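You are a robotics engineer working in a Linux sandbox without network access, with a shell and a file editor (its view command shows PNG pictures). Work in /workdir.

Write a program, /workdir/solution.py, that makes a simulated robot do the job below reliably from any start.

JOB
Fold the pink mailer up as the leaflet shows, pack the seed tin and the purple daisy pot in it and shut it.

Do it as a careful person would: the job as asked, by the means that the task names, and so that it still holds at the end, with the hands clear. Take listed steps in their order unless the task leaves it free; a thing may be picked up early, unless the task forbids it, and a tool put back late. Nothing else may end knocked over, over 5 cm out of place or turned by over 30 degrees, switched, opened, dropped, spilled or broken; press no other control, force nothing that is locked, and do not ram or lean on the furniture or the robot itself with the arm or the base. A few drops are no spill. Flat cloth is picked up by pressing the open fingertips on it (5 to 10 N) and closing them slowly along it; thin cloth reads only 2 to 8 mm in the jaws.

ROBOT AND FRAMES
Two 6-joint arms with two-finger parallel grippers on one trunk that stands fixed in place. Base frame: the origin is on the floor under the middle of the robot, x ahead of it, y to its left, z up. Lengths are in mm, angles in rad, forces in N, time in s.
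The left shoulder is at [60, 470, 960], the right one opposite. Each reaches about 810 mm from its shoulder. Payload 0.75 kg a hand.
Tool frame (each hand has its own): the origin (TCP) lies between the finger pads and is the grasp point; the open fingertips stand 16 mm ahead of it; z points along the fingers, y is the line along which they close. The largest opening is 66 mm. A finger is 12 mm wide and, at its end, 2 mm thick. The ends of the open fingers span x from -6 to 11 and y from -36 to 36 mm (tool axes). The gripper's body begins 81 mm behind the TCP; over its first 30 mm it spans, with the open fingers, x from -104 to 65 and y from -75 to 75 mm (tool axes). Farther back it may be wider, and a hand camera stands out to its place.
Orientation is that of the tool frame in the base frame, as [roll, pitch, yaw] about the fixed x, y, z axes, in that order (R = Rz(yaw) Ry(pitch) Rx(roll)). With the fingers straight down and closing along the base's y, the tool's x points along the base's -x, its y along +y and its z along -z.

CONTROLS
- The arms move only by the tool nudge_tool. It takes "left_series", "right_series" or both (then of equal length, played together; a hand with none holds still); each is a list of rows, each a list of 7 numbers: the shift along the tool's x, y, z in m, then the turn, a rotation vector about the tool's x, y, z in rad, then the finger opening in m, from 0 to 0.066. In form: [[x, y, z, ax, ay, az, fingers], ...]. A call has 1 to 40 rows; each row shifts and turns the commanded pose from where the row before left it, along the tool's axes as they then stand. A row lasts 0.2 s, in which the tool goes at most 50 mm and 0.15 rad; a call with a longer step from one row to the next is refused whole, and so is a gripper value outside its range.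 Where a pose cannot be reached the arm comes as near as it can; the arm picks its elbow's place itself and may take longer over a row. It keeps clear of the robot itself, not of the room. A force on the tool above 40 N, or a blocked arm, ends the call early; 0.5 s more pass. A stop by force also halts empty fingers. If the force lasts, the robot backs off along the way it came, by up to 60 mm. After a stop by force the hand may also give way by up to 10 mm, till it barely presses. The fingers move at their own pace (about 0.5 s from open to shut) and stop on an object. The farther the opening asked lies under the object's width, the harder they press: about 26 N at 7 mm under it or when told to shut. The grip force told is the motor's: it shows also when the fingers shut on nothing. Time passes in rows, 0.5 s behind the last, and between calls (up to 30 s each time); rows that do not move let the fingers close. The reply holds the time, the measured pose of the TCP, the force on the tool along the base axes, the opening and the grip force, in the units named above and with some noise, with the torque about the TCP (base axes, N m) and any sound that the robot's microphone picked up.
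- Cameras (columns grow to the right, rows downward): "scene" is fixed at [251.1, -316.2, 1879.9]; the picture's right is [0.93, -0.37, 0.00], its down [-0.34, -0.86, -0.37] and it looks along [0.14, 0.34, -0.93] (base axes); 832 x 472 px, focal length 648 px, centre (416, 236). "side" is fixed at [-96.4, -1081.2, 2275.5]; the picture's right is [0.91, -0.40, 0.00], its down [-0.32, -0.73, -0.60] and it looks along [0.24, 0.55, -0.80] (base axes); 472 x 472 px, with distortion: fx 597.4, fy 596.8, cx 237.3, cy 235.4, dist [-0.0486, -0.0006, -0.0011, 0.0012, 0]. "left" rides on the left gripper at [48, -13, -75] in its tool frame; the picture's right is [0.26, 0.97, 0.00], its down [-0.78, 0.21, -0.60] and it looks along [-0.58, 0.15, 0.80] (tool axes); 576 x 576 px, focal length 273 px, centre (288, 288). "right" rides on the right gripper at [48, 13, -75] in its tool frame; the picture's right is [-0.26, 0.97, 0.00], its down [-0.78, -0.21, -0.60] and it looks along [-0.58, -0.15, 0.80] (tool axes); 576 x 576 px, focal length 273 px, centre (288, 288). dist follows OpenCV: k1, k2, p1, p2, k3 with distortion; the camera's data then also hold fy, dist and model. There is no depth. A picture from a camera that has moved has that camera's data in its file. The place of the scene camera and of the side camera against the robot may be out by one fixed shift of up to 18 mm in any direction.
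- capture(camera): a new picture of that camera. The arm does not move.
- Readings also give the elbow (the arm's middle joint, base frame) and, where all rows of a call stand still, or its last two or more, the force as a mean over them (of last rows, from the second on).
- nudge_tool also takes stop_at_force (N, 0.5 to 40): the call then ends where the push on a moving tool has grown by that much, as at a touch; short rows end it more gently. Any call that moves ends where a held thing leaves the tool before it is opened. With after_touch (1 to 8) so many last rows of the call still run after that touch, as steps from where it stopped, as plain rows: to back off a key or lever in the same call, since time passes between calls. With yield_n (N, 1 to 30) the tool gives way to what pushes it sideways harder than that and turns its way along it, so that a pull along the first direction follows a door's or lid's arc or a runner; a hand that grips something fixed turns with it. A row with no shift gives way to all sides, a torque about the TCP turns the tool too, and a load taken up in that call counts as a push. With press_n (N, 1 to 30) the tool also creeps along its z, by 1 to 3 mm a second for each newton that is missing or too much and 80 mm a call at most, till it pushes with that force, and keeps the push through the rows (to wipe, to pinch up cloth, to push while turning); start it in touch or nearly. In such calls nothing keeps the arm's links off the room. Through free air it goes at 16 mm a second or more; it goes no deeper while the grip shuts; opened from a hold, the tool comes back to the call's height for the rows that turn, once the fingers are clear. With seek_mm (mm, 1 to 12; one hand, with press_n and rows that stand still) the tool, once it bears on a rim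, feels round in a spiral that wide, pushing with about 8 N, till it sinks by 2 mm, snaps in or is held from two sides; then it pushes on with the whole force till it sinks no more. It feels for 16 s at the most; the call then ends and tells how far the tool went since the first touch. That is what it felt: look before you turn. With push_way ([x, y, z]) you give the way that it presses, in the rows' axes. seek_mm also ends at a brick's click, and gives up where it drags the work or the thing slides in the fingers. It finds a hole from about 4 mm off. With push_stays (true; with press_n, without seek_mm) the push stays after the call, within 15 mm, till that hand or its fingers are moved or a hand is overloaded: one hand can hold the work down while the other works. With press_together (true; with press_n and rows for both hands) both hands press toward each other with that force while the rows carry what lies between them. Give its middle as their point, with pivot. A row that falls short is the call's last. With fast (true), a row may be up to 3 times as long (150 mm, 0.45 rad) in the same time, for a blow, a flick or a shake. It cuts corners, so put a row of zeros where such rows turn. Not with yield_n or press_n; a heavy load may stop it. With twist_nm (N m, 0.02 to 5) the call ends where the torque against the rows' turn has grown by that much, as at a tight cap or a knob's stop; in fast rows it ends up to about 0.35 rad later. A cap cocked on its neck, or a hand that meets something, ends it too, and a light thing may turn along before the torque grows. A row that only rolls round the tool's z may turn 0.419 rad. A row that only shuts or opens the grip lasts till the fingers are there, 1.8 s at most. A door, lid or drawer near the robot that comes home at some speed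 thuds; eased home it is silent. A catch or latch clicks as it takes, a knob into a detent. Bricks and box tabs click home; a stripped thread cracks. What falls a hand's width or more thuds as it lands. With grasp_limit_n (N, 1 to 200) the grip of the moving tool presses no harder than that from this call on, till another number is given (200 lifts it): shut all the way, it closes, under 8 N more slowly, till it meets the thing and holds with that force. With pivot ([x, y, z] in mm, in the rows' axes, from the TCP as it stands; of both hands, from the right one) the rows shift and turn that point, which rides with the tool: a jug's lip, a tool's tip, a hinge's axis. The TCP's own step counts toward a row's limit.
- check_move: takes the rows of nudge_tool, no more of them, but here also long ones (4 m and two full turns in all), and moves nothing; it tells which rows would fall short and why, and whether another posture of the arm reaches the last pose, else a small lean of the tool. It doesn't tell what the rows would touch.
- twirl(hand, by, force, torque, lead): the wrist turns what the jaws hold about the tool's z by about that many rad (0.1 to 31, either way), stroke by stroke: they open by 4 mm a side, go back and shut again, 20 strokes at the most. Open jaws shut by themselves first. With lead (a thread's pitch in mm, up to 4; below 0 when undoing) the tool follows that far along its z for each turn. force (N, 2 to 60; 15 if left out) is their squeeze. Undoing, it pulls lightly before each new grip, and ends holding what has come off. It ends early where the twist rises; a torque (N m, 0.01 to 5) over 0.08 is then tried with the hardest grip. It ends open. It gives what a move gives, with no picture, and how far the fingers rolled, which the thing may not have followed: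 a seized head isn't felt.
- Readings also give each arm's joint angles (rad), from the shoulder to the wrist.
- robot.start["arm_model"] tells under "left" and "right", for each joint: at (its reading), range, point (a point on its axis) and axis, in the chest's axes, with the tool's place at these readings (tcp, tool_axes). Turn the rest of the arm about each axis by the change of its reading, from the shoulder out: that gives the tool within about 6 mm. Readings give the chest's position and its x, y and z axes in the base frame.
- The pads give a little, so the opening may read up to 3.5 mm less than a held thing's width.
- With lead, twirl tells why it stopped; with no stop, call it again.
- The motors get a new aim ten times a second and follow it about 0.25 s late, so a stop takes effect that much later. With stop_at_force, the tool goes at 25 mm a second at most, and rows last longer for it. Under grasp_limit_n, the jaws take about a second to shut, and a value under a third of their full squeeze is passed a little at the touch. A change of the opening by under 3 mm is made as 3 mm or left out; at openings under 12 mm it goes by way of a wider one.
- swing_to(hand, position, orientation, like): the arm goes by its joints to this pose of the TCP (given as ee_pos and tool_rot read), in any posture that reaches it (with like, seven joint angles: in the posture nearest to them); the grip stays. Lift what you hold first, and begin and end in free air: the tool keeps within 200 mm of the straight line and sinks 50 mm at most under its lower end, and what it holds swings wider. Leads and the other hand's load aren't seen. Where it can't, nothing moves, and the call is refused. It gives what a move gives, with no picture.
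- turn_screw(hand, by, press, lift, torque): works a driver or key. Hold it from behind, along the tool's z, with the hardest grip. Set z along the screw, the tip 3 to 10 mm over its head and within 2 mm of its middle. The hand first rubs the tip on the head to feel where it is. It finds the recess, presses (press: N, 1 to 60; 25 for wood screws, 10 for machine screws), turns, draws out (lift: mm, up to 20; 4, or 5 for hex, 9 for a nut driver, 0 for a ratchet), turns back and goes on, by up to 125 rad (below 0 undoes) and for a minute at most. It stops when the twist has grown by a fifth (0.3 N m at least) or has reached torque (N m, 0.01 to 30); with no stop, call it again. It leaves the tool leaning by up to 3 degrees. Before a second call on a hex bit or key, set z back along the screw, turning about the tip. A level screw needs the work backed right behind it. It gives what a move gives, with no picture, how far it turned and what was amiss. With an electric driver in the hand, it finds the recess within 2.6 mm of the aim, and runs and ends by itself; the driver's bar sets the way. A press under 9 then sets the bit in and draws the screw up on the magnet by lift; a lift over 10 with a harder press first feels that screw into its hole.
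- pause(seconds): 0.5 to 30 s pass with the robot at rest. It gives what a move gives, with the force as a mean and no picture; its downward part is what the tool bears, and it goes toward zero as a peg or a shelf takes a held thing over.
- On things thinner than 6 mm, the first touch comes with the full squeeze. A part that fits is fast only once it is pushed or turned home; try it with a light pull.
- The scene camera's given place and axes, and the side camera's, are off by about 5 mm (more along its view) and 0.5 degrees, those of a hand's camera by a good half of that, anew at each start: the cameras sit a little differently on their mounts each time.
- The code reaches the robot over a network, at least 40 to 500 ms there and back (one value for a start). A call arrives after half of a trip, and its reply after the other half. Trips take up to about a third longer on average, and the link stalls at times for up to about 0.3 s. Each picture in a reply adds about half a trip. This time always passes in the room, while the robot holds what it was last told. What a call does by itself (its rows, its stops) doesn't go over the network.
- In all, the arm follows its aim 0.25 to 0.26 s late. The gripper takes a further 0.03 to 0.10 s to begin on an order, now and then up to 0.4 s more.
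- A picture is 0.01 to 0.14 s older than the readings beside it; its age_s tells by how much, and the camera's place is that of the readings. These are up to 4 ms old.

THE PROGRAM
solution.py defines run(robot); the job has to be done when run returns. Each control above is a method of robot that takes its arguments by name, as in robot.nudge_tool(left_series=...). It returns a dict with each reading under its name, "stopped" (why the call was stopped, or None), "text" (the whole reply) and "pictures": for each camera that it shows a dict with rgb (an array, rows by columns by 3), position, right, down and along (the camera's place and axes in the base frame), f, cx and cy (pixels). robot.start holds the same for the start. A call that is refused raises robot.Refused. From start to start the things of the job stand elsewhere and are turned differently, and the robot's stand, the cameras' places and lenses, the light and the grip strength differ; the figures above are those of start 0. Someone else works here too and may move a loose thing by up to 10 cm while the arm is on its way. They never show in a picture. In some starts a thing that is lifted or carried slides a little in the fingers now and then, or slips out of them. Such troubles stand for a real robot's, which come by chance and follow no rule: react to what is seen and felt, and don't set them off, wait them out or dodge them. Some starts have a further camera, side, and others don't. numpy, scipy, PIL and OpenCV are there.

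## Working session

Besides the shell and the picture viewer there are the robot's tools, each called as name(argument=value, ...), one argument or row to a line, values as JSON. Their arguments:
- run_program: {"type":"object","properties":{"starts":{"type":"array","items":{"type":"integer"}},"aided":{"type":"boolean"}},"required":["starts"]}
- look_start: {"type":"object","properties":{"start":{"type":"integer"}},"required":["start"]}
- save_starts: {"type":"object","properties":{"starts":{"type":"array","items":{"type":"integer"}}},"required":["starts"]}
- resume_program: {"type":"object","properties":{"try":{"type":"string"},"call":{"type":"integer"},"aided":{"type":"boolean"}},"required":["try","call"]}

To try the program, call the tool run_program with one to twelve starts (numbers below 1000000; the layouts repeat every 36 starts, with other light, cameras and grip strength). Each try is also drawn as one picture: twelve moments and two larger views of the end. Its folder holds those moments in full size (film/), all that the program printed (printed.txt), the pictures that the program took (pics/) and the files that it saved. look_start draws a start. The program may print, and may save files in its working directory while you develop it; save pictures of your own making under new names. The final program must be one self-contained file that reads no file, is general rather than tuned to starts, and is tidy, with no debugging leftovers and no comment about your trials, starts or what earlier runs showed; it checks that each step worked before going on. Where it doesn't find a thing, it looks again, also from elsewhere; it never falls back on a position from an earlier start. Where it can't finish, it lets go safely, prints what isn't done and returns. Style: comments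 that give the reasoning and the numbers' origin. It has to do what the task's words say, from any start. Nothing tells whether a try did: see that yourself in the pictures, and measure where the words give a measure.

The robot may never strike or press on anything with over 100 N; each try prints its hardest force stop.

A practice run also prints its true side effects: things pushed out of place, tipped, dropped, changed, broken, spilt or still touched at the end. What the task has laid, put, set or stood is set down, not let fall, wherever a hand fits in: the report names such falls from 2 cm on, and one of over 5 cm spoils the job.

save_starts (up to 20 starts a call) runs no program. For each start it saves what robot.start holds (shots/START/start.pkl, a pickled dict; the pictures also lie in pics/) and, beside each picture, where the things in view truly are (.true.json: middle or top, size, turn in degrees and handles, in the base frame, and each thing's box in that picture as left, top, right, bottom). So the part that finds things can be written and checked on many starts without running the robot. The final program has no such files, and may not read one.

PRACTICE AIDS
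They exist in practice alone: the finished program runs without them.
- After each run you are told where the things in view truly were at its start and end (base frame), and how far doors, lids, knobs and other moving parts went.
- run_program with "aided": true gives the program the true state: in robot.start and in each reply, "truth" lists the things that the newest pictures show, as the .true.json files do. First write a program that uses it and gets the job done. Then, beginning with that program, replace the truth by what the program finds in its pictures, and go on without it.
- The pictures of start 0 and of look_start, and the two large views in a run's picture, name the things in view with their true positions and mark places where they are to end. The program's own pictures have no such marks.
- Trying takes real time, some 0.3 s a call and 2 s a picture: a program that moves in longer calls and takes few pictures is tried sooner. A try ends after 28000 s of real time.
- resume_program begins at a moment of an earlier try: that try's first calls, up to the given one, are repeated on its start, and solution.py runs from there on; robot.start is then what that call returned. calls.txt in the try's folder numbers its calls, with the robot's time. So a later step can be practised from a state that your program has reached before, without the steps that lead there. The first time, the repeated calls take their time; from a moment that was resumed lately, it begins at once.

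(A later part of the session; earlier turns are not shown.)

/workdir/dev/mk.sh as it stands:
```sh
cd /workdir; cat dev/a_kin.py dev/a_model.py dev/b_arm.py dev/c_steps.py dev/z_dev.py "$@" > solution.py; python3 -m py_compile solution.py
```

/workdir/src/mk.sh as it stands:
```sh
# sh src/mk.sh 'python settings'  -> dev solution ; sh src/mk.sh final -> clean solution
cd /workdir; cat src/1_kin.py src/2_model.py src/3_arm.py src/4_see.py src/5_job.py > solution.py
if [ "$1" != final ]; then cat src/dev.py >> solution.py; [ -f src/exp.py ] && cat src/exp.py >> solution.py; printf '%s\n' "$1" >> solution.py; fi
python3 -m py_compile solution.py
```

```bash
cd /workdir; cat src/3_arm.py; sed -n 1,132p src/1_kin.py
```

```text
# ---------------------------------------------------------------- moving the arms

# Points of the hand in tool axes. The fingertips end 16 mm ahead of the TCP and
# their middle is 2.5 mm off its x.
TIP = vec(2.5, 0, 15.5)
HEEL = vec(6.5, 0, 16)          # the edge of the fingertips that meets the card when the hand leans
ON_CARD = 4.2                   # its height over the table when it does
OPEN = 66.0
# Joint stiffness in N m/rad, from how far the command must lead to give a push.
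STIFFNESS = vec(68, 330, 290, 30, 70, 20)
# The hand as balls (x, y, z, radius) in tool axes: fingers, rail, body and both cameras.
HAND_BALLS = np.array([(2, y, z, r) for s in (-1, 1) for y, z, r in ((34 * s, 10, 7), (40 * s, -12, 15), (44 * s, -45, 26), (56 * s, -82, 26))]
                      + [(2, 0, 10, 7), (2, 0, -15, 18), (0, 0, -50, 30), (0, 0, -110, 48), (0, 0, -180, 48),
                         (42, 0, -82, 26), (-62, 0, -108, 32), (-103, 0, -108, 32)], float)
PLATFORM = (175.0, 840.0)       # the robot's own platform lies behind this x and below this z
LEAFLET = 590.0                 # the leaflet stands beyond this x and leans away


def arm_balls(hand, q):
    """Hand and forearm as balls in the base frame."""
    p, R, points, _ = chain(hand, q)
    return np.vstack([np.c_[HAND_BALLS[:, :3] @ R.T + p, HAND_BALLS[:, 3]],
                      np.c_[np.linspace(points[3], points[2], 6), np.full(6, 45)]])


class Trouble(Exception):
    """A step did not go as it should."""


class FellShort(Trouble):
    """An arm did not get to a pose, though nothing was in its way."""


def pad_tip(y, width=OPEN):
    """The inner edge of the fingertip on the tool's +y (1) or -y (-1) side."""
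    return TIP + vec(0, y * width / 2, 0)


class Goal:
    """Where a point of the hand is to be. What is left out stays as it was."""

    def __init__(self, point=None, axes=None, tip=None, width=None, push=None):
        self.point, self.axes, self.tip, self.width, self.push = point, axes, tip, width, push


def joint_lag(hand, q):
    """Middle and half width (rad) of the band by which each joint trails its command:
    gravity droops the shoulder and elbow, and friction grows with their load."""
    p, R, points, axes = chain(hand, q)
    weights = (((points[1] + points[2]) / 2, 7.8, 1), ((points[2] + points[3]) / 2, 6.9, 2),
               (points[3] + 90 * R[:, 2], 9.8, 5))
    load = np.zeros(6)
    for place, newtons, last in weights:
        arms = place - points[:last + 1]
        load[:last + 1] += newtons / 1000 * (arms[:, 0] * axes[:last + 1, 1] - arms[:, 1] * axes[:last + 1, 0])
    middle = -load * vec(0, 2.7, 2.0, 9, 9, 0)
    half = vec(2.4, 2.0, 2.0, 3.5, 4.0, 3.0) + abs(load) * vec(0, 1.7, 1.7, 0, 0, 0)
    return middle / 1000, half / 1000


class Arm:
    """One arm: what it reads, what it was told, and where it is meant to be."""

    def __init__(self, hand, reading):
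        self.hand = hand
        self.offset = np.zeros(6)       # true joint angles less their readings
        self.trim = np.zeros((2, 6))    # lag beyond the model, going down and going up
        self.tip = TIP
        self.sure = False               # whether the commanded pose is known exactly
        self.read(reading)
        self.width = float(np.clip(self.opening, 0, OPEN))
        self.start_from(self.measured)

    def read(self, reading):
        h = self.hand
        p = np.array(reading[h + '_ee_pos'], float)
        R = Rotation.from_euler('xyz', reading[h + '_tool_rot']).as_matrix()
        q = np.delete(np.array(reading[h + '_joint angles'], float), 2)
        for _ in range(2):              # the pose reading is steadier than the joint readings
            at, axes_now, points, axes = chain(h, q)
            J = np.hstack([np.cross(axes, at - points) / 200, axes])
            q = q + np.linalg.solve(J @ J.T + 1e-3 * np.eye(6), J @ np.r_[(p - at) / 200, turn_of(R @ axes_now.T)])
        self.measured, self.q = (p, R), q
        self.opening = reading[h + '_width']
        self.force = np.array(reading[h + '_contact_force'], float)

    def start_from(self, commanded):
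        self.commanded = commanded
        self.q_told = nearest_posture(self.hand, *commanded, self.q)
        self.aim = self.q + self.offset
        self.way = np.zeros(6)
        self.push = np.zeros(3)

    def recalibrate(self, offset):
        self.aim, self.offset = self.aim + offset - self.offset, offset

    def pose(self):
        return forward(self.hand, self.q + self.offset)

    def command_for(self, q, width, push):
        """The pose to command so that the true joints come to q, pushing with this force."""
        self.way = np.clip(self.way + (q - self.aim) / 0.0007, -1, 1)
        middle, half = joint_lag(self.hand, q)
        p, R, points, axes = chain(self.hand, q)
        torque = np.cross(axes, p + R @ self.tip - points) @ push / 1000
        up = (self.way + 1) / 2
        self.q_told = (q - self.offset + middle + half * self.way + torque / STIFFNESS
                       + up * self.trim[1] + (1 - up) * self.trim[0])
        if not in_range(self.q_told):
            raise Trouble(f'the {self.hand} arm cannot take that pose {q}')
        self.aim, self.width, self.push = q, width, push
        return (*forward(self.hand, self.q_told), width)

    def learn(self, q_before):
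        """After a move through free air, a joint that moved shows its real lag."""
        middle, half = joint_lag(self.hand, self.q)
        for j in range(6):
            if abs(self.way[j]) == 1 and (self.q[j] - q_before[j]) * self.way[j] > 0.001:
                side = int(self.way[j] > 0)
                extra = self.q_told[j] - self.q[j] - middle[j] - half[j] * self.way[j]
                self.trim[side, j] += 0.6 * (np.clip(extra, -0.012, 0.012) - self.trim[side, j])


class Arms:
    """Moves both hands in the mailer's frame: origin under the middle of its floor,
    u toward the lid, v to the left, z up from the table."""

    def __init__(self, robot):
        self.robot = robot
        self.arm = {h: Arm(h, robot.start) for h in SIDE}
        self.axes, self.origin = np.eye(3), vec(0, 0, TABLE)
        self.clicks = 0
        self.obstacles = lambda: np.zeros((0, 4))

    def take(self, reply):
        for arm in self.arm.values():
            arm.read(reply)
        self.clicks += reply['text'].count('click')
        return reply

    def reframe(self, origin, axes):
        self.origin, self.axes = origin, axes

    def to_base(self, p, R):
        return self.origin + self.axes @ p, self.axes @ R

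    def from_base(self, p, R):
        return self.axes.T @ (p - self.origin), self.axes.T @ R

    def pose(self, hand):
        return self.from_base(*self.arm[hand].pose())

    def aim(self, hand):
        return self.from_base(*forward(hand, self.arm[hand].aim))

    def tip(self, hand):
        p, R = self.pose(hand)
        return p + R @ self.arm[hand].tip

    def aimed_tip(self, hand):
        p, R = self.aim(hand)
        return p + R @ self.arm[hand].tip

    def miss(self, hand):
        """How far the working point of the hand is from where it is meant to be."""
        return self.tip(hand) - self.aimed_tip(hand)

    def exerted(self, hand):
        """The force on the work: what was asked, and what the joints add by trailing their aim."""
        arm = self.arm[hand]
        p, R, points, axes = chain(hand, arm.aim)
        rates = np.cross(axes, p + R @ arm.tip - points) @ self.axes
        return self.axes.T @ arm.push - np.linalg.solve(rates.T @ (rates / STIFFNESS[:, None]) / 1000, self.miss(hand))

    def gap(self, hand, tip, axes):
        """How far the hand would be from all obstacles with its fingertips at this pose."""
        p, R = self.to_base(tip - axes @ TIP, axes)
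        things, X = self.obstacles(), HAND_BALLS[:, :3] @ R.T + p
        gaps = np.c_[cdist(X, things[:, :3]) - things[:, 3], np.maximum(X[:, 0] - PLATFORM[0], X[:, 2] - PLATFORM[1])]
        return (gaps - HAND_BALLS[:, 3:]).min()

    def clearance(self, hand):
        p, R = self.pose(hand)
        return min(self.gap(hand, p + R @ TIP, R), (p + R @ TIP)[2] - 20)

    def resync(self, hand):
        """Rows are steps from the commanded pose, which a stop resets to a pose that is only
        roughly known. Commanding the present pose outright makes it known again."""
        arm = self.arm[hand]
        if not arm.sure:
            p, R = arm.commanded
            try:
                self.take(self.robot.swing_to(hand=hand, position=p.tolist(), like=np.insert(arm.q, 2, 0).tolist(),
                                              orientation=Rotation.from_matrix(R).as_euler('xyz').tolist()))
                arm.sure = True
            except self.robot.Refused:
                pass

    def stations(self, hand, goals):
        """TCP, axes, opening and push at the start and at each goal."""
        arm = self.arm[hand]
        out = [(*self.aim(hand), arm.width, self.axes.T @ arm.push)]
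        for g in goals:
            p, R, width, push = out[-1]
            point = p + R @ (arm.tip if g.tip is None else g.tip) if g.point is None else vec(*g.point)
            arm.tip = arm.tip if g.tip is None else g.tip
            R = R if g.axes is None else g.axes
            out.append((point - R @ arm.tip, R, width if g.width is None else g.width,
                        push if g.push is None else vec(*g.push)))
        return out

    def move(self, goals, step=25.0, free=False, rest=0, **options):
        """Straight lines through the goals of one or both hands, `step` mm a row."""
        goals = {h: g if isinstance(g, list) else [g] for h, g in goals.items()}
        count = max(map(len, goals.values()))
        ways = {h: self.stations(h, g + [Goal()] * (count - len(g))) for h, g in goals.items()}
        tracks = {h: [] for h in ways}
        for i in range(count):
            n = 1
            for way in ways.values():
                (p0, R0, _, f0), (p1, R1, _, f1) = way[i:i + 2]
                n = max(n, np.linalg.norm(p1 - p0) / step, np.linalg.norm(turn_of(R0.T @ R1)) / 0.1,
                        np.linalg.norm(f1 - f0) / 5)
            n = int(np.ceil(n - 1e-6))
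            for h, way in ways.items():
                (p0, R0, w0, f0), (p1, R1, w1, f1) = way[i:i + 2]
                for t in np.arange(1, n + 1) / n:
                    near = tracks[h][-1][0] if tracks[h] else self.arm[h].aim
                    q = nearest_posture(h, *self.to_base(p0 + t * (p1 - p0), R0 @ turn(t * turn_of(R0.T @ R1))), near)
                    if q is None or not in_range(q - self.arm[h].offset, 0.015):
                        raise Trouble(f'the {h} arm cannot reach {p1} {q}')
                    tracks[h].append((q, w0 + t * (w1 - w0), self.axes @ (f0 + t * (f1 - f0))))
        return self.play(tracks, free, rest, **options)

    def posture_for(self, hand, goals):
        """Of the wrist's two postures for the first goal, the one from which all the goals
        are reached clear of the end stops; if both are, the nearer one."""
        arm, tip = self.arm[hand], self.arm[hand].tip
        poses = [self.to_base(p, R) for p, R, _, _ in self.stations(hand, goals)[1:]]
        arm.tip = tip
        options = []
        for first in postures(hand, *poses[0]):
            q, room = first, 0.25
            for pose in poses:
                q = nearest_posture(hand, *pose, q)
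                if q is None:
                    raise Trouble(f'the {hand} arm cannot reach {pose[0]}')
                room = min(room, (q - arm.offset - JOINT_RANGE[:, 0]).min(), (JOINT_RANGE[:, 1] - q + arm.offset).min())
            if room > 0.03:
                options.append((abs(first - arm.aim).sum() - 40 * room, first))
        if not options:
            raise Trouble(f'the {hand} arm cannot reach {poses[0][0]}')
        return min(options, key=lambda o: o[0])[1]

    def route(self, hand, end):
        """A clear way to these joint angles. The wrist goes in straight lines while its own
        joints turn evenly, which passes their straight posture without a whirl. Where the
        direct way is blocked, the wrist first draws back and comes in from a like place."""
        arm, s = self.arm[hand], SIDE[hand]
        other, things = arm_balls(OTHER[hand], self.arm[OTHER[hand]].aim), self.obstacles()

        def gaps(q):
            balls = arm_balls(hand, q)
            X, radius = balls[:, :3], balls[:, 3]
            return vec((X[:, 2] - TABLE - radius).min(),
                       (np.maximum(X[:, 0] - PLATFORM[0], X[:, 2] - PLATFORM[1]) - radius).min(),
                       (LEAFLET + 0.2 * (X[:, 2] - TABLE) - X[:, 0] - radius).min(),
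                       *[(cdist(X, o[:, :3]) - o[:, 3] - radius[:, None]).min() for o in (other, things)])

        wanted = np.minimum(vec(20, 10, 10, 25, 20), np.minimum(gaps(arm.aim), gaps(end)) - 2)

        def leg(a, b):
            count = int(max(np.linalg.norm(b[:3] - a[:3]) / 25, abs(b[3:] - a[3:]).max() / 0.13)) + 1
            track = []
            for k in range(1, count + 1):
                at = a + (b - a) * k / count
                q = reach_to(hand, at[:3])
                if q is None or not in_range(np.r_[q, at[3:]] - arm.offset, 0.02) or (gaps(np.r_[q, at[3:]]) < wanted).any():
                    return None
                track.append(np.r_[q, at[3:]])
            return track

        first, last = (np.r_[chain(hand, q)[2][3], q[3:]] for q in (arm.aim, end))
        detours = [vec(x, s * y, z, 0, 0, 0) for x, y, z in (
            (0, 0, 0), (0, 0, 60), (0, 70, 30), (-60, 0, 60), (0, 0, 130), (-40, 90, 100), (-110, 30, 120),
            (0, 170, 60), (-40, 30, 220), (-90, 200, 180))]
        outs = [(first + d, leg(first, first + d)) for d in detours]
        ins = [(last + d, leg(last + d, last)) for d in detours]
        pairs = [(a, b) for a in outs for b in ins if a[1] and b[1]]
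        for (a, out), (b, back) in sorted(pairs, key=lambda p: len(p[0][1]) + len(p[1][1]) + np.linalg.norm((p[0][0] - p[1][0])[:3]) / 25):
            across = leg(a, b)
            if across:
                return out + across + back
        raise Trouble(f'no clear way for the {hand} arm')

    def travel(self, hand, goal, then=()):
        """Through free air to a goal, arriving in a posture that suits the goals after it."""
        for last in (False, True):
            track = self.route(hand, self.posture_for(hand, [goal, *then]))
            width = self.stations(hand, [goal])[1][2]
            try:
                return self.play({hand: [(q, width, np.zeros(3)) for q in track]}, True)
            except FellShort:
                if last:
                    raise
                self.resync(hand)

    def play(self, tracks, free=False, rest=0, **options):
        """Sends the tracks as rows. A call also ends where a panel slips from between the jaws,
        or at a jolt on a hand that only holds still. Both are harmless: the arms then go on."""
        before = {h: self.arm[h].q for h in tracks}
        todo = [{h: self.arm[h].command_for(*s) for h, s in zip(tracks, stations)} for stations in zip(*tracks.values())]
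        todo += todo[-1:] * rest
        harmless, stops = ['left the tool', *[f'({h} hand)' for h in SIDE if h not in tracks]], 0
        while todo:
            series, done = self.rows_for(todo)
            reply = self.take(self.robot.nudge_tool(**series, **options))
            if not reply['stopped'] and 'approached as far' not in reply['text']:
                todo = todo[done[-1] + 1:]
            elif any(words in (reply['stopped'] or '') for words in harmless) and stops < 6:
                stops += 1 if 'left the tool' in reply['stopped'] else 3
                row = re.search(r'row (\d+)', reply['stopped'])
                held = {h: (*arm.commanded, arm.width) for h, arm in self.arm.items()}
                todo = [{**held, **stage} for stage in todo[done[int(row[1]) - 1 if row else -1]:]]
                for h, arm in self.arm.items():
                    arm.commanded, arm.sure = todo[0][h][:2], False
                    self.resync(h)
                    if not arm.sure:
                        arm.commanded = arm.measured
            else:
                for h in SIDE if reply['stopped'] else tracks:
                    self.arm[h].start_from(self.arm[h].measured)
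                    self.arm[h].sure = False
                raise Trouble(reply['stopped']) if reply['stopped'] else FellShort('an arm fell short of its pose')
        for h in tracks:
            arm = self.arm[h]
            if abs(arm.aim[3] - arm.offset[3] - arm.q[3]) > 0.6:
                # Passing its straight posture, the wrist has come out the other way round.
                arm.aim = nearest_posture(h, *forward(h, arm.aim), arm.q + arm.offset)
            elif free and arm.sure:
                arm.learn(before[h])
        return reply

    def rows_for(self, stages):
        """The rows of one call, and the stage that each belongs to. A call has at most 40
        rows, and none may shift the tool by over 50 mm or turn it by over 0.15 rad."""
        series, done = {h + '_series': [] for h in stages[0]}, []
        for i, stage in enumerate(stages):
            steps = {}
            for h, (p, R, width) in stage.items():
                p0, R0 = self.arm[h].commanded
                steps[h] = (R0.T @ (p - p0) / 1000, turn_of(R0.T @ R), float(width) / 1000)
            n = int(max(max(np.linalg.norm(d) / 0.048, np.linalg.norm(a) / 0.145) for d, a, _ in steps.values())) + 1
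            if len(done) + n > 40:
                break
            done += [i] * n
            for h, (d, a, width) in steps.items():
                series[h + '_series'] += [[*(d @ turn(a * k / n) / n).tolist(), *(a / n).tolist(), width] for k in range(n)]
                self.arm[h].commanded = stage[h][:2]
        return series, done

    def settle(self, *hands, within=0.8):
        """Takes out what is left of the lag; only for hands in free air."""
        for _ in range(3):
            off = [h for h in hands if np.linalg.norm(self.miss(h)) > within]
            if not off:
                break
            for h in off:
                arm = self.arm[h]
                error = arm.aim - arm.q - arm.offset
                arm.way = np.where(abs(error) > 0.0008, np.sign(error), arm.way)
            self.move({h: Goal() for h in off}, free=True)
import re

import cv2
import numpy as np
from scipy.optimize import least_squares
from scipy.spatial.distance import cdist
from scipy.spatial.transform import Rotation

LEFT, RIGHT = 'left', 'right'
SIDE = {LEFT: 1, RIGHT: -1}
OTHER = {LEFT: RIGHT, RIGHT: LEFT}
TABLE = 740.0
UP = np.array([0, 0, 1.0])


def vec(*v):
    return np.array(v, float)


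def unit(v):
    return np.asarray(v, float) / np.linalg.norm(v)


def turn(v):
    """Rotation matrix of a rotation vector."""
    return cv2.Rodrigues(np.asarray(v, float))[0]


def turn_of(R):
    return Rotation.from_matrix(R).as_rotvec()


def yawed(a):
    return turn((0, 0, a))


def pointing(azimuth, dip, roll=0.0):
    """Tool axes for fingers that point along a compass direction, `dip` degrees
    below level. At roll 0 the jaws close level and the hand camera is underneath."""
    return yawed(np.radians(azimuth)) @ turn((0, np.radians(90 + dip), 0)) @ yawed(np.radians(roll))


def axes_of(z, y):
    """Tool axes for fingers that point along z and close as nearly as can be along y."""
    z = unit(z)
    y = unit(y - z * (y @ z))
    return np.column_stack([np.cross(y, z), y, z])


def cos(degrees):
    return np.cos(np.radians(degrees))


def sin(degrees):
    return np.sin(np.radians(degrees))


def sided(hand, u, v, z):
    """A point given for the left hand, mirrored if the hand is the right one."""
    return vec(u, v * SIDE[hand], z)


def sided_axes(hand, azimuth, dip, roll=0.0):
    return pointing(azimuth * SIDE[hand], dip, roll * SIDE[hand])


UPPER_ARM, FOREARM, HAND = vec(60, 0, 300), 300.0, 200.0
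JOINT_RANGE = np.array([[-3.054, 3.054], [-1.815, 1.221], [0.035, 3.106],
                        [-3.054, 3.054], [-1.832, 2.199], [-3.054, 3.054]])
WRIST_TO_TOOL = np.array([[0, 0, 1], [0, 1, 0], [-1, 0, 0.]])


def shoulder(hand):
    return vec(60, 470 * SIDE[hand], 960)


def chain(hand, q):
    """TCP, tool axes, and a point on and the direction of each joint's axis."""
    s = SIDE[hand]
    R1 = yawed(-s * q[0])
    R2 = R1 @ turn((0, q[1], 0))
    R3 = R2 @ turn((0, q[2] - np.pi / 2, 0))
    R4 = R3 @ turn((-s * q[3], 0, 0))
    R5 = R4 @ turn((0, q[4], 0))
    R = R5 @ turn((-s * q[5], 0, 0)) @ WRIST_TO_TOOL
    base = shoulder(hand)
    elbow = base + R2 @ UPPER_ARM
    wrist = elbow + FOREARM * R3[:, 0]
    points = np.array([base, base, elbow, wrist, wrist, wrist])
    axes = np.array([-s * R1[:, 2], R2[:, 1], R3[:, 1], -s * R4[:, 0], R5[:, 1], -s * R[:, 2]])
    return wrist + HAND * R[:, 2], R, points, axes


def forward(hand, q):
    return chain(hand, q)[:2]


def reach_to(hand, wrist):
    """The first three joints for this place of the wrist; None if it is too far."""
    d = wrist - shoulder(hand)
    far, upper = np.linalg.norm(d), np.linalg.norm(UPPER_ARM)
    if far > upper + FOREARM - 0.01:
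        return None
    bend = np.arctan2(UPPER_ARM[0], UPPER_ARM[2])
    return vec(-SIDE[hand] * np.arctan2(d[1], d[0]),
               np.pi / 2 - np.arctan2(d[2], np.hypot(d[0], d[1])) - bend
               - np.arccos((upper ** 2 + far ** 2 - FOREARM ** 2) / (2 * upper * far)),
               np.pi + bend - np.arccos((upper ** 2 + FOREARM ** 2 - far ** 2) / (2 * upper * FOREARM)))


def postures(hand, p, R):
    """Both wrist postures that put the TCP at this pose; none if it is too far."""
    s, q = SIDE[hand], reach_to(hand, p - HAND * R[:, 2])
    if q is None:
        return []
    M = (yawed(-s * q[0]) @ turn((0, q[1] + q[2] - np.pi / 2, 0))).T @ R @ WRIST_TO_TOOL.T
    a, b, c = np.arctan2(M[1, 0], -M[2, 0]), np.arccos(np.clip(M[0, 0], -1, 1)), np.arctan2(M[0, 1], M[0, 2])
    return [vec(*q, wrap(-s * (a + k)), b * sign, wrap(-s * (c + k))) for k, sign in ((0, 1), (np.pi, -1))]


def wrap(a):
    return (a + np.pi) % (2 * np.pi) - np.pi


def nearest_posture(hand, p, R, near):
    """The posture for this pose that the arm comes to from `near` without a jump."""
    options = [near + wrap(q - near) for q in postures(hand, p, R)]
    return min(options, key=lambda q: abs(q - near).sum()) if options else None


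def in_range(q, margin=0.0):
    return bool((q > JOINT_RANGE[:, 0] + margin).all() and (q < JOINT_RANGE[:, 1] - margin).all())
```

```bash
cd /workdir; sh src/mk.sh ''; ls src/exp.py 2>/dev/null; tail -3 solution.py; timeout 500 python3 src/fake.py 3 | tail -5
```

```text
        print('CRASH', traceback.format_exc()[-900:])
    pickle.dump(S.trace, open('trace.pkl', 'wb'))

3 dry 408 1049 ['JUMP right 15 [ 1.3  1.   0.4  2.5 -1.4  1.1] [ 1.3  0.8  0.7  2.5 -1.3  1.1]', 'ALL DONE'] [ 560. -164.] [ 644. -164.] 84
```

run_program(
  starts=[50,61,75,88],
  aided=true,
)

```text
start 50: the program ran to its end; ended at 317 s after 192 calls; force stops 0; side effects: gift box lid is still touched; gift box right dust is still touched; picture: runs/072_start50/film.png
truly, at the start (base frame, mm): pink mailer middle [328.0, 94.0, 741.0], turned -126.0 degrees; seed tin middle [320.0, -174.0, 749.0], turned 6.0 degrees; pink mailer inside top [331.0, 91.0, 743.0], turned -126.0 degrees; purple daisy pot middle [490.0, -187.0, 758.0], turned 74.0 degrees; pink mailer front wall middle [258.0, 144.0, 741.0], turned to 0.0 degrees (shut 90.0, open 0.0); pink mailer left front ear middle [320.0, 228.0, 741.0], turned to -0.0 degrees (shut 90.0, open 0.0); pink mailer left outer wall middle [396.0, 188.0, 741.0], turned to -0.0 degrees (shut 90.0, open 0.0); pink mailer left wall top middle [417.0, 217.0, 741.0], turned to 0.0 degrees (shut 90.0, open 0.0); pink mailer back wall middle [398.0, 43.0, 741.0], turned to -0.0 degrees (shut 90.0, open 0.0); pink mailer left back ear middle [458.0, 128.0, 741.0], turned to 0.0 degrees (shut 90.0, open 0.0); pink mailer left inner wall middle [438.0, 245.0, 741.0], turned to 0.0 degrees (shut 90.0, open 0.0); pink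 mailer right front ear middle [198.0, 60.0, 741.0], turned to -0.0 degrees (shut 90.0, open 0.0); pink mailer right back ear middle [336.0, -40.0, 741.0], turned to 0.0 degrees (shut 90.0, open 0.0); pink mailer right outer wall middle [260.0, 0.0, 741.0], turned to -0.0 degrees (shut 90.0, open 0.0); pink mailer right lid wing middle [410.0, -85.0, 741.0], turned to 0.0 degrees (shut 90.0, open 0.0); pink mailer right inner wall middle [218.0, -58.0, 741.0], turned to 0.0 degrees (shut 90.0, open 0.0)
truly, at the end (base frame, mm): pink mailer middle [317.0, 30.0, 742.0], turned -91.0 degrees; seed tin middle [560.0, -209.0, 749.0], turned 4.0 degrees; pink mailer inside top [321.0, 30.0, 743.0], turned -91.0 degrees; purple daisy pot middle [647.0, -202.0, 758.0], turned 71.0 degrees; pink mailer right lid wing middle [487.0, -70.0, 742.0], turned to 0.1 degrees (shut 90.0, open 0.0); pink mailer lid middle [489.0, 26.0, 741.0], turned to 0.0 degrees (shut 90.0, open 0.0); pink mailer right back ear middle [400.0, -76.0, 742.0], turned to 0.1 degrees (shut 90.0, open 0.0); pink mailer back wall middle [404.0, 28.0, 741.0], turned to -0.0 degrees (shut 90.0, open 0.0); pink mailer tuck flap middle [570.0, 24.0, 742.0], turned to 0.0 degrees (shut 90.0, open 0.0); pink mailer left lid wing middle [491.0, 122.0, 741.0], turned to 0.0 degrees (shut 90.0, open 0.0); pink mailer right outer wall middle [315.0, -86.0, 742.0], turned to 0.0 degrees (shut 90.0, open 0.0); pink mailer right wall top middle [314.0, -122.0, 742.0], turned to 0.2 degrees (shut 90.0, open 0.0); pink mailer left back ear middle [405.0, 132.0, 742.0], turned to 0.0 degrees (shut 90.0, open 0.0); pink mailer left inner wall middle [321.0, 217.0, 742.0], turned to -0.0 degrees (shut 90.0, open 0.0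); pink mailer right inner wall middle [313.0, -157.0, 742.0], turned to -0.0 degrees (shut 90.0, open 0.0); pink mailer left wall top middle [321.0, 182.0, 742.0], turned to 0.2 degrees (shut 90.0, open 0.0)
truly, parts that move: pink mailer front wall turns from 90 (shut) to 0 (open) degrees: 0 at the start, 0 to 0 on the way, 0 at the end; pink mailer left front ear turns from 90 (shut) to 0 (open) degrees: -0 at the start, -0 to -0 on the way, 0 at the end; pink mailer left outer wall turns from 90 (shut) to 0 (open) degrees: -0 at the start, -0 to -0 on the way, -0 at the end; pink mailer left wall top turns from 90 (shut) to 0 (open) degrees: 0 at the start, 0 to 0.2 on the way, 0.2 at the end; pink mailer back wall turns from 90 (shut) to 0 (open) degrees: -0 at the start, -0 to -0 on the way, -0 at the end; pink mailer left back ear turns from 90 (shut) to 0 (open) degrees: 0 at the start, 0 to 0 on the way, 0 at the end; pink mailer left inner wall turns from 90 (shut) to 0 (open) degrees: 0 at the start, 0 to 0 on the way, -0 at the end; pink mailer right front ear turns from 90 (shut) to 0 (open) degrees: -0 at the start, -0 to -0 on the way, 0 at the end

start 61: the program ran to its end; ended at 1050 s after 602 calls; force stops 0; side effects: none; picture: runs/072_start61/film.png
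truly, at the start (base frame, mm): pink mailer middle [316.0, 165.0, 741.0], turned -87.0 degrees; seed tin middle [494.0, -2.0, 749.0], turned 75.0 degrees; pink mailer inside top [320.0, 165.0, 743.0], turned -87.0 degrees; purple daisy pot middle [359.0, -140.0, 758.0], turned -143.0 degrees; pink mailer right inner wall middle [325.0, -22.0, 741.0], turned to 0.0 degrees (shut 90.0, open 0.0); pink mailer right wall top middle [323.0, 13.0, 741.0], turned to 0.0 degrees (shut 90.0, open 0.0); pink mailer right outer wall middle [321.0, 49.0, 741.0], turned to -0.0 degrees (shut 90.0, open 0.0); pink mailer back wall middle [403.0, 169.0, 741.0], turned to -0.0 degrees (shut 90.0, open 0.0); pink mailer left back ear middle [396.0, 273.0, 741.0], turned to 0.0 degrees (shut 90.0, open 0.0); pink mailer left outer wall middle [311.0, 281.0, 741.0], turned to -0.0 degrees (shut 90.0, open 0.0); pink mailer right back ear middle [406.0, 65.0, 741.0], turned to 0.0 degrees (shut 90.0, open 0.0); pink mailer left wall top middle [309.0, 317.0, 741.0], turned to 0.0 degrees (shut 90.0, open 0.0); pink mailer right front ear middle [236.0, 57.0, 741.0], turned to -0.0 degrees (shut 90.0, open 0.0); pink mailer lid middle [487.0, 173.0, 741.0], turned to -0.0 degrees (shut 90.0, open 0.0); pink mailer left lid wing middle [483.0, 269.0, 741.0], turned to 0.0 degrees (shut 90.0, open 0.0); pink mailer front wall middle [230.0, 161.0, 741.0], turned to 0.0 degrees (shut 90.0, open 0.0)
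truly, at the end (base frame, mm): pink mailer middle [390.0, 23.0, 741.0], turned -91.0 degrees; seed tin middle [385.0, 7.0, 752.0], turned 59.0 degrees; pink mailer inside top [394.0, 23.0, 743.0], turned -91.0 degrees; purple daisy pot middle [406.0, 52.0, 761.0], turned -134.0 degrees; pink mailer right lid wing middle [429.0, -66.0, 860.0], turned to 47.6 degrees (shut 90.0, open 0.0); pink mailer left lid wing middle [432.0, 110.0, 860.0], turned to 46.9 degrees (shut 90.0, open 0.0); pink mailer right wall top middle [389.0, -58.0, 806.0], turned to 93.3 degrees (shut 90.0, open 0.0); pink mailer left wall top middle [391.0, 103.0, 806.0], turned to 93.2 degrees (shut 90.0, open 0.0); pink mailer right outer wall middle [389.0, -61.0, 774.0], turned to 89.6 degrees (shut 90.0, open 0.0); pink mailer tuck flap middle [427.0, 22.0, 924.0], turned to 66.6 degrees (shut 90.0, open 0.0); pink mailer right back ear middle [419.0, -58.0, 772.0], turned to 89.5 degrees (shut 90.0, open 0.0); pink mailer left outer wall middle [392.0, 106.0, 774.0], turned to 89.6 degrees (shut 90.0, open 0.0); pink mailer right inner wall middle [389.0, -54.0, 774.0], turned to 86.0 degrees (shut 90.0, open 0.0); pink mailer right front ear middle [359.0, -57.0, 773.0], turned to 89.5 degrees (shut 90.0, open 0.0); pink mailer left back ear middle [421.0, 102.0, 772.0], turned to 89.9 degrees (shut 90.0, open 0.0); pink mailer left inner wall middle [391.0, 99.0, 774.0], turned to 86.1 degrees (shut 90.0, open 0.0)
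truly, parts that move: pink mailer right inner wall turns from 90 (shut) to 0 (open) degrees: 0 at the start, 0 to 109.3 on the way, 86 at the end; pink mailer right wall top turns from 90 (shut) to 0 (open) degrees: 0 at the start, 0 to 99.2 on the way, 93.3 at the end; pink mailer right outer wall turns from 90 (shut) to 0 (open) degrees: -0 at the start, -0.1 to 90.4 on the way, 89.6 at the end; pink mailer back wall turns from 90 (shut) to 0 (open) degrees: -0 at the start, -0 to 148.9 on the way, 90.5 at the end; pink mailer left back ear turns from 90 (shut) to 0 (open) degrees: 0 at the start, -15.9 to 172 on the way, 89.9 at the end; pink mailer left outer wall turns from 90 (shut) to 0 (open) degrees: -0 at the start, -0.1 to 90.7 on the way, 89.6 at the end; pink mailer right back ear turns from 90 (shut) to 0 (open) degrees: 0 at the start, -27.6 to 172 on the way, 89.5 at the end; pink mailer left wall top turns from 90 (shut) to 0 (open) degrees: 0 at the start, 0 to 94.3 on the way, 93.2 at the end

start 75: the program ran to its end; ended at 1395 s after 723 calls; force stops 2, the hardest at 43 N; side effects: none; picture: runs/072_start75/film.png
truly, at the start (base frame, mm): pink mailer middle [367.0, 128.0, 741.0], turned -71.0 degrees; seed tin middle [412.0, -144.0, 749.0], turned -30.0 degrees; pink mailer inside top [371.0, 129.0, 743.0], turned -71.0 degrees; purple daisy pot middle [489.0, -4.0, 758.0], turned -99.0 degrees; pink mailer right front ear middle [321.0, 1.0, 741.0], turned to -0.0 degrees (shut 90.0, open 0.0); pink mailer right inner wall middle [429.0, -49.0, 741.0], turned to 0.0 degrees (shut 90.0, open 0.0); pink mailer right wall top middle [418.0, -16.0, 741.0], turned to 0.0 degrees (shut 90.0, open 0.0); pink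 mailer right outer wall middle [406.0, 18.0, 741.0], turned to -0.0 degrees (shut 90.0, open 0.0); pink mailer left outer wall middle [328.0, 237.0, 741.0], turned to -0.0 degrees (shut 90.0, open 0.0); pink mailer left back ear middle [413.0, 254.0, 741.0], turned to 0.0 degrees (shut 90.0, open 0.0); pink mailer left wall top middle [316.0, 271.0, 741.0], turned to 0.0 degrees (shut 90.0, open 0.0); pink mailer back wall middle [449.0, 156.0, 741.0], turned to -0.0 degrees (shut 90.0, open 0.0); pink mailer left front ear middle [252.0, 197.0, 741.0], turned to -0.0 degrees (shut 90.0, open 0.0); pink mailer left inner wall middle [305.0, 304.0, 741.0], turned to 0.0 degrees (shut 90.0, open 0.0); pink mailer front wall middle [286.0, 99.0, 741.0], turned to 0.0 degrees (shut 90.0, open 0.0); pink mailer left lid wing middle [497.0, 275.0, 741.0], turned to 0.0 degrees (shut 90.0, open 0.0)
truly, at the end (base frame, mm): pink mailer middle [397.0, -40.0, 795.0], turned -71.0 degrees; seed tin middle [415.0, -56.0, 768.0], turned -67.0 degrees; pink mailer inside top [399.0, -40.0, 791.0], turned -71.0 degrees; purple daisy pot middle [404.0, 15.0, 762.0], turned 10.0 degrees; pink mailer back wall middle [431.0, -29.0, 743.0], turned to 90.1 degrees (shut 90.0, open 0.0); pink mailer front wall middle [425.0, -31.0, 851.0], turned to 89.9 degrees (shut 90.0, open 0.0); pink mailer left inner wall middle [404.0, 43.0, 797.0], turned to 88.8 degrees (shut 90.0, open 0.0); pink mailer left back ear middle [403.0, 46.0, 767.0], turned to 89.7 degrees (shut 90.0, open 0.0); pink mailer left outer wall middle [402.0, 49.0, 797.0], turned to 89.6 degrees (shut 90.0, open 0.0); pink mailer left front ear middle [400.0, 45.0, 827.0], turned to 90.0 degrees (shut 90.0, open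 0.0); pink mailer right inner wall middle [453.0, -102.0, 797.0], turned to 86.6 degrees (shut 90.0, open 0.0); pink mailer right back ear middle [454.0, -106.0, 767.0], turned to 89.5 degrees (shut 90.0, open 0.0); pink mailer right outer wall middle [455.0, -109.0, 797.0], turned to 89.6 degrees (shut 90.0, open 0.0); pink mailer right front ear middle [451.0, -107.0, 827.0], turned to 89.5 degrees (shut 90.0, open 0.0); pink mailer left wall top middle [433.0, 56.0, 799.0], turned to 90.5 degrees (shut 90.0, open 0.0); pink mailer right wall top middle [484.0, -96.0, 799.0], turned to 92.7 degrees (shut 90.0, open 0.0)
truly, parts that move: pink mailer right front ear turns from 90 (shut) to 0 (open) degrees: -0 at the start, -7.8 to 172 on the way, 89.5 at the end; pink mailer right inner wall turns from 90 (shut) to 0 (open) degrees: 0 at the start, 0 to 110 on the way, 86.6 at the end; pink mailer right wall top turns from 90 (shut) to 0 (open) degrees: 0 at the start, 0 to 99 on the way, 92.7 at the end; pink mailer right outer wall turns from 90 (shut) to 0 (open) degrees: -0 at the start, -4.3 to 90.5 on the way, 89.6 at the end; pink mailer left outer wall turns from 90 (shut) to 0 (open) degrees: -0 at the start, -0.1 to 90.7 on the way, 89.6 at the end; pink mailer left back ear turns from 90 (shut) to 0 (open) degrees: 0 at the start, -15.2 to 172 on the way, 89.7 at the end; pink mailer left wall top turns from 90 (shut) to 0 (open) degrees: 0 at the start, 0 to 91.3 on the way, 90.5 at the end; pink mailer back wall turns from 90 (shut) to 0 (open) degrees: -0 at the start, -0 to 148.3 on the way, 90.1 at the end

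start 88: the program ran to its end; ended at 1455 s after 728 calls; force stops 0; side effects: gift box front is still touched; picture: runs/072_start88/film.png
truly, at the start (base frame, mm): pink mailer middle [243.0, 57.0, 741.0], turned -102.0 degrees; seed tin middle [280.0, -279.0, 749.0], turned 53.0 degrees; pink mailer inside top [247.0, 56.0, 743.0], turned -102.0 degrees; purple daisy pot middle [309.0, -193.0, 758.0], turned 173.0 degrees; pink mailer back wall middle [328.0, 39.0, 741.0], turned to -0.0 degrees (shut 90.0, open 0.0); pink mailer left back ear middle [347.0, 141.0, 741.0], turned to 0.0 degrees (shut 90.0, open 0.0); pink mailer lid middle [411.0, 22.0, 741.0], turned to -0.0 degrees (shut 90.0, open 0.0); pink mailer left lid wing middle [430.0, 116.0, 741.0], turned to 0.0 degrees (shut 90.0, open 0.0); pink mailer left outer wall middle [267.0, 170.0, 741.0], turned to -0.0 degrees (shut 90.0, open 0.0); pink mailer right back ear middle [305.0, -62.0, 741.0], turned to 0.0 degrees (shut 90.0, open 0.0); pink mailer left wall top middle [274.0, 206.0, 741.0], turned to 0.0 degrees (shut 90.0, open 0.0); pink mailer right lid wing middle [392.0, -72.0, 741.0], turned to 0.0 degrees (shut 90.0, open 0.0); pink mailer tuck flap middle [490.0, 6.0, 741.0], turned to -0.0 degrees (shut 90.0, open 0.0); pink mailer left inner wall middle [281.0, 240.0, 741.0], turned to 0.0 degrees (shut 90.0, open 0.0); pink mailer right outer wall middle [220.0, -57.0, 741.0], turned to -0.0 degrees (shut 90.0, open 0.0); pink mailer front wall middle [159.0, 74.0, 741.0], turned to 0.0 degrees (shut 90.0, open 0.0)
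truly, at the end (base frame, mm): pink mailer middle [388.0, 21.0, 743.0], turned -90.0 degrees; seed tin middle [389.0, 2.0, 754.0], turned 55.0 degrees; pink mailer inside top [392.0, 21.0, 745.0], turned -90.0 degrees; purple daisy pot middle [414.0, 50.0, 763.0], turned -174.0 degrees; pink mailer front wall middle [333.0, 21.0, 774.0], turned to 89.5 degrees (shut 90.0, open 0.0); pink mailer left front ear middle [357.0, 101.0, 773.0], turned to 89.5 degrees (shut 90.0, open 0.0); pink mailer left wall top middle [386.0, 101.0, 808.0], turned to 93.5 degrees (shut 90.0, open 0.0); pink mailer left inner wall middle [387.0, 97.0, 776.0], turned to 85.9 degrees (shut 90.0, open 0.0); pink mailer left outer wall middle [387.0, 104.0, 776.0], turned to 89.6 degrees (shut 90.0, open 0.0); pink mailer right wall top middle [386.0, -59.0, 808.0], turned to 92.8 degrees (shut 90.0, open 0.0); pink mailer right inner wall middle [387.0, -56.0, 776.0], turned to 86.5 degrees (shut 90.0, open 0.0); pink mailer right outer wall middle [387.0, -63.0, 776.0], turned to 89.6 degrees (shut 90.0, open 0.0); pink mailer back wall middle [440.0, 21.0, 777.0], turned to 90.8 degrees (shut 90.0, open 0.0); pink mailer left back ear middle [417.0, 101.0, 775.0], turned to 89.5 degrees (shut 90.0, open 0.0); pink mailer left lid wing middle [411.0, 92.0, 860.0], turned to 92.8 degrees (shut 90.0, open 0.0); pink mailer lid middle [435.0, 21.0, 862.0], turned to 2.1 degrees (shut 90.0, open 0.0)
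truly, parts that move: pink mailer back wall turns from 90 (shut) to 0 (open) degrees: -0 at the start, -0 to 150.3 on the way, 90.8 at the end; pink mailer left back ear turns from 90 (shut) to 0 (open) degrees: 0 at the start, -19.3 to 172 on the way, 89.5 at the end; pink mailer lid turns from 90 (shut) to 0 (open) degrees: -0 at the start, -9.3 to 5.9 on the way, 2.1 at the end; pink mailer left lid wing turns from 90 (shut) to 0 (open) degrees: 0 at the start, -4.2 to 172 on the way, 92.8 at the end; pink mailer left outer wall turns from 90 (shut) to 0 (open) degrees: -0 at the start, -0.2 to 90.5 on the way, 89.6 at the end; pink mailer right back ear turns from 90 (shut) to 0 (open) degrees: 0 at the start, -31.8 to 172 on the way, 90 at the end; pink mailer left wall top turns from 90 (shut) to 0 (open) degrees: 0 at the start, 0 to 98.3 on the way, 93.5 at the end; pink mailer right lid wing turns from 90 (shut) to 0 (open) degrees: 0 at the start, 0 to 47.2 on the way, 45.2 at the end
```

```bash
cd /workdir; for s in 50 61 75 88; do echo "== $s"; cut -c1-170 runs/072_start$s/sum.txt | tail -22; done
```

```text
== 50
c45 find the mailer [329  94 -36]
   cal [-2.1  0.2  0.1  1.4  2.5 -1.6] [-0.  -0.2  0.6  1.8 -3.8 -4. ] 12 err [1.9 4.3 1.2]
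c48 find the seed tin [329  94 -36]
c51 find the purple daisy pot [329  94 -36]
c74 move the purple daisy pot aside [329  94 -36]
c95 move the seed tin aside [329  94 -36]
NOT DONE prise up a lid wing
== 61
c316 fold the left front ear [390  19  -1] front=74 LFE=101
c350 fold the right back ear [390  18  -1] RBE=94
c371 fold the right front ear [390  18  -1] front=68 RFE=93
   >> 410 stopped in row 9 (left hand): the held thing left the tool; the commanded pose is now the measured one
   >> 415 heard: click, click
c422 fold the left side wall [389  18   0] front=90 back=88 LO=90 LT=80 LI=99 LFE=90 LBE=90 LW=-0
c422 latch the left side wall [389  18   0]
c432 lean the lid back [390  18   0] lid=-7
   >> 466 heard: click, click
c473 fold the right side wall [389  18  -1] RO=90 RT=82 RI=98 RBE=90
c473 latch the right side wall [389  18  -1]
c473 lean the lid back [389  18  -1]
c508 pack the seed tin [391  19   0]
c537 pack the purple daisy pot [391  19   0]
c556 bend the tuck flap [390  24  -1] tuck=67 RT=95 RI=86
c566 bend the left lid wing [390  24  -1] LW=47
c587 bend the right lid wing [390  23  -1] LT=94 LI=86 RW=48
trying again to fold the left lid wing: no clear way for the right arm
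trying again to fold the left lid wing: no clear way for the right arm
trying again to fold the left lid wing: no clear way for the right arm
trying again to fold the left lid wing: no clear way for the right arm
NOT DONE fold the left lid wing
== 75
   >> 402 heard: click, click
c409 fold the left side wall [387  20   0] front=90 back=88 LO=90 LT=81 LI=99 LFE=90 LBE=90 LW=1
c409 latch the left side wall [387  20   0]
c419 lean the lid back [387  21   0] lid=-8
   >> 448 stopped in row 9 (right hand): the held thing left the tool; the commanded pose is now the measured one
   >> 453 heard: click, click
c460 fold the right side wall [382  16  -3] RO=90 RT=81 RI=98 RBE=90
c460 latch the right side wall [382  16  -3]
c460 lean the lid back [382  16  -3]
c496 pack the seed tin [383  16  -2]
c525 pack the purple daisy pot [383  16  -2]
c544 bend the tuck flap [383  17  -3] tuck=67 RT=94 RI=86
c554 bend the left lid wing [383  17  -3] LW=49
c577 bend the right lid wing [383  10  -1] LT=91 LI=89 RW=46
c604 fold the left lid wing [377   4  -2] LW=93
trying again to fold the right lid wing: no clear way for the right arm
   >> 626 stopped in row 4 (right hand): the force on the tool passed its limit at 40 N (the readings are from after the stop); the commanded pose is 
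trying again to fold the right lid wing: stopped in row 4 (right hand): the force on the tool passed its limit at 40 N (the readings are from after th
   >> 647 stopped in row 5 (right hand): the force on the tool passed its limit at 43 N (the readings are from after the stop); the commanded pose is 
trying again to fold the right lid wing: stopped in row 5 (right hand): the force on the tool passed its limit at 43 N (the readings are from after th
trying again to fold the right lid wing: the front wall is not in the jaws
NOT DONE fold the right lid wing
== 88
c238 fold the back wall [374  22  -3] back=87 LBE=-15 LW=8 RBE=-15
c274 fold the front wall [388  20  -1] front=72
c304 fold the left back ear [391  19  -2] LBE=95
c325 fold the left front ear [391  19  -2] front=66 LFE=94
c357 fold the right back ear [390  19  -2] RBE=101
c378 fold the right front ear [391  19  -2] front=63 RFE=94
   >> 419 heard: click, click
c426 fold the left side wall [385  19  -2] front=90 back=88 LO=90 LT=81 LI=98 LFE=90 LBE=90 LW=3
c426 latch the left side wall [385  19  -2]
c436 lean the lid back [385  19  -2] lid=-8
   >> 470 heard: click, click
c477 fold the right side wall [380  17  -3] RO=90 RT=81 RI=98 RBE=90
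c477 latch the right side wall [380  17  -3]
c477 lean the lid back [380  17  -3]
c513 pack the seed tin [381  13  -3]
c542 pack the purple daisy pot [381  13  -3]
c561 bend the tuck flap [381  13  -3] tuck=66 RT=94 RI=86
c571 bend the left lid wing [381  13  -3] LW=48
c593 bend the right lid wing [381   7  -2] LT=94 LI=86 RW=45
c621 fold the left lid wing [377   3  -2] LW=93
trying again to fold the right lid wing: no clear way for the right arm
NOT DONE fold the right lid wing
```

```bash
cd /workdir; tail -40 runs/072_start50/out.txt | cut -c1-190; echo; sed -n '/-- bend the right lid wing/,$p' runs/072_start61/out.txt | cut -c1-190 | head -50
```

```text
121 bear_down.travel |r [31 -126 34] e[1 -1 -1] F[-2 -5 3]
122 slide.bear_down |r [31 -126 11] e[1 -1 0] F[-1 -4 4]
123 slide.bear_down |r [31 -124 4] e[1 1 -1] F[-3 -3 16]
124 put_in_place.slide |l [-1 118 4] e[-7 -1 -1] F[6 0 4] |r [43 -128 4] e[-2 0 -1] F[-8 0 14] box(-5,-8,7,t0)
125 put_in_place.slide |l [-3 114 4] e[-10 -6 -1] F[-2 1 2] |r [45 -129 4] e[1 -1 -1] F[-10 -2 14] box(-3,-8,7,t0)
126 put_in_place.slide |l [5 116 7] e[-2 -3 2] F[-2 2 2] |r [46 -129 4] e[2 -1 -1] F[-7 -1 16] box(-3,-8,7,t0)
127 put_in_place.slide |l [9 118 7] e[2 -2 2] F[-1 0 1] |r [47 -128 4] e[2 -1 -1] F[-6 -1 16] box(-2,-8,7,t0)
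128 put_in_place.slide |l [10 119 3] e[1 1 -2] F[-6 4 18] |r [47 -129 4] e[0 0 -1] F[1 1 13] box(-2,-8,7,t0)
129 slide.release |l [10 118 35] e[1 1 0] F[4 -2 -4] box(-2,-8,7,t0)
130 slide.release |r [47 -127 36] e[1 2 1] F[4 5 -4] box(-2,-8,7,t0)
135 LOOK [317.   30.   -1.4] 
136 bear_down.travel |r [169 -51 36] e[-1 1 1] F[-4 -5 4]
137 press.bear_down |r [168 -50 13] e[-2 2 2] F[-4 -5 4]
141 press.bear_down |r [170 -52 4] e[0 0 -1] F[-3 -4 19]
144 LOOK [317.   30.2  -1.3] 
145 prise.travel |l [184 136 46] e[2 -1 1] F[-7 5 0]
146 prise_wing.prise |l [182 139 7] e[0 1 1] F[0 -1 3]
150 prise_wing.prise |l [183 136 2] e[1 2 2] F[-7 4 13]
151 prise_wing.prise |l [165 100 2] e[-17 -29 1] F[-5 6 3]
152 prise_wing.prise |l [184 137 49] e[2 3 2] F[9 -7 -2]
156 LOOK [317.   30.2  -1.3] LW=-0
157 prise.travel |l [181 137 47] e[-1 0 2] F[-8 6 1]
158 prise_wing.prise |l [178 137 4] e[-4 0 -2] F[-2 2 1]
162 prise_wing.prise |l [184 137 1] e[2 2 1] F[-3 2 12]
163 prise_wing.prise |l [167 99 2] e[-15 -30 1] F[-5 7 4]
164 prise_wing.prise |l [184 135 49] e[2 1 3] F[10 -7 -3]
168 LOOK [317.   30.2  -1.3] LW=0
169 prise.travel |l [182 138 45] e[0 1 0] F[-8 5 0]
170 prise_wing.prise |l [180 138 5] e[-2 1 -1] F[1 -1 2]
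174 prise_wing.prise |l [181 138 2] e[-1 3 2] F[-5 5 17]
175 prise_wing.prise |l [173 109 2] e[-9 -20 1] F[-4 8 6]
176 prise_wing.prise |l [184 137 48] e[2 3 2] F[9 -7 -2]
180 LOOK [317.   30.2  -1.3] LW=0
181 prise.travel |l [182 139 43] e[0 1 -2] F[-7 7 0]
182 prise_wing.prise |l [181 139 6] e[-1 1 0] F[1 0 2]
186 prise_wing.prise |l [182 135 2] e[0 0 2] F[-4 4 12]
187 prise_wing.prise |l [153 84 2] e[-29 -44 1] F[-2 0 2]
188 prise_wing.prise |l [185 136 47] e[3 1 0] F[10 -6 -3]
192 LOOK [317.   30.2  -1.3] LW=0
# NOT DONE prise up a lid wing

-- bend the right lid wing
567 look.release |r [-2 -97 92] e[1 1 -1] F[5 5 -5] w14.0 RT=93
571 LOOK [390.3  25.   -1. ] 
572 bear_down.travel |l [-6 93 90] e[-1 0 -3] F[-4 1 3] w14.0
573 press.bear_down |l [-5 77 73] e[0 1 0] F[-3 2 3] w14.0 box(-0,-2,-0,t0)
574 press.bear_down |l [-3 77 67] e[2 0 0] F[-2 1 18] w16.8 box(-0,-3,0,t0) LT=92 LI=89
577 LOOK [390.2  22.4  -0.9] 
578 bend_wing.travel |r [58 -151 133] e[-1 -1 0] F[-5 -2 3] w39.8 LT=94 LI=86
579 bend_wing |r [54 -90 120] e[-4 2 1] F[-5 -3 2] w39.8
580 bend_wing |r [57 -90 118] e[-1 2 -1] F[-6 -3 3] w5.9 RW=2
581 bend_wing |r [44 -84 119] e[1 0 -1] F[3 4 -6] w5.9 RW=54
582 bend_wing.back_off |r [43 -83 120] e[0 1 -1] F[4 5 -5] w30.0 RW=48
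583 bend_wing.back_off |r [-9 -124 145] e[1 1 0] F[4 4 -5] w30.0
587 LOOK [390.2  22.7  -0.9] RW=48 lid=-5
# c587 bend the right lid wing [390  23  -1] LT=94 LI=86 RW=48
-- fold the left lid wing
588 look.release |l [-8 94 91] e[-3 -1 -2] F[4 -4 -5] w14.0
593 LOOK [390.3  22.7  -1. ] front=90
# trying again to fold the left lid wing: no clear way for the right arm
596 LOOK [390.3  22.7  -1. ] front=90 back=91 lid=-6 tuck=67 LO=90 LT=93 LI=86 LFE=90 LBE=90 LW=47 RO=90 RT=93 RI=86 RFE=90 RBE=90 RW=48
# trying again to fold the left lid wing: no clear way for the right arm
599 LOOK [390.3  22.7  -1. ] front=90 back=91 lid=-6 tuck=67 LO=90 LT=93 LI=86 LFE=90 LBE=90 LW=47 RO=90 RT=93 RI=86 RFE=90 RBE=90 RW=48
# trying again to fold the left lid wing: no clear way for the right arm
602 LOOK [390.3  22.7  -1. ] front=90 back=91 lid=-6 tuck=67 LO=90 LT=93 LI=86 LFE=90 LBE=90 LW=47 RO=90 RT=93 RI=86 RFE=90 RBE=90 RW=48
# trying again to fold the left lid wing: no clear way for the right arm
# NOT DONE fold the left lid wing
```

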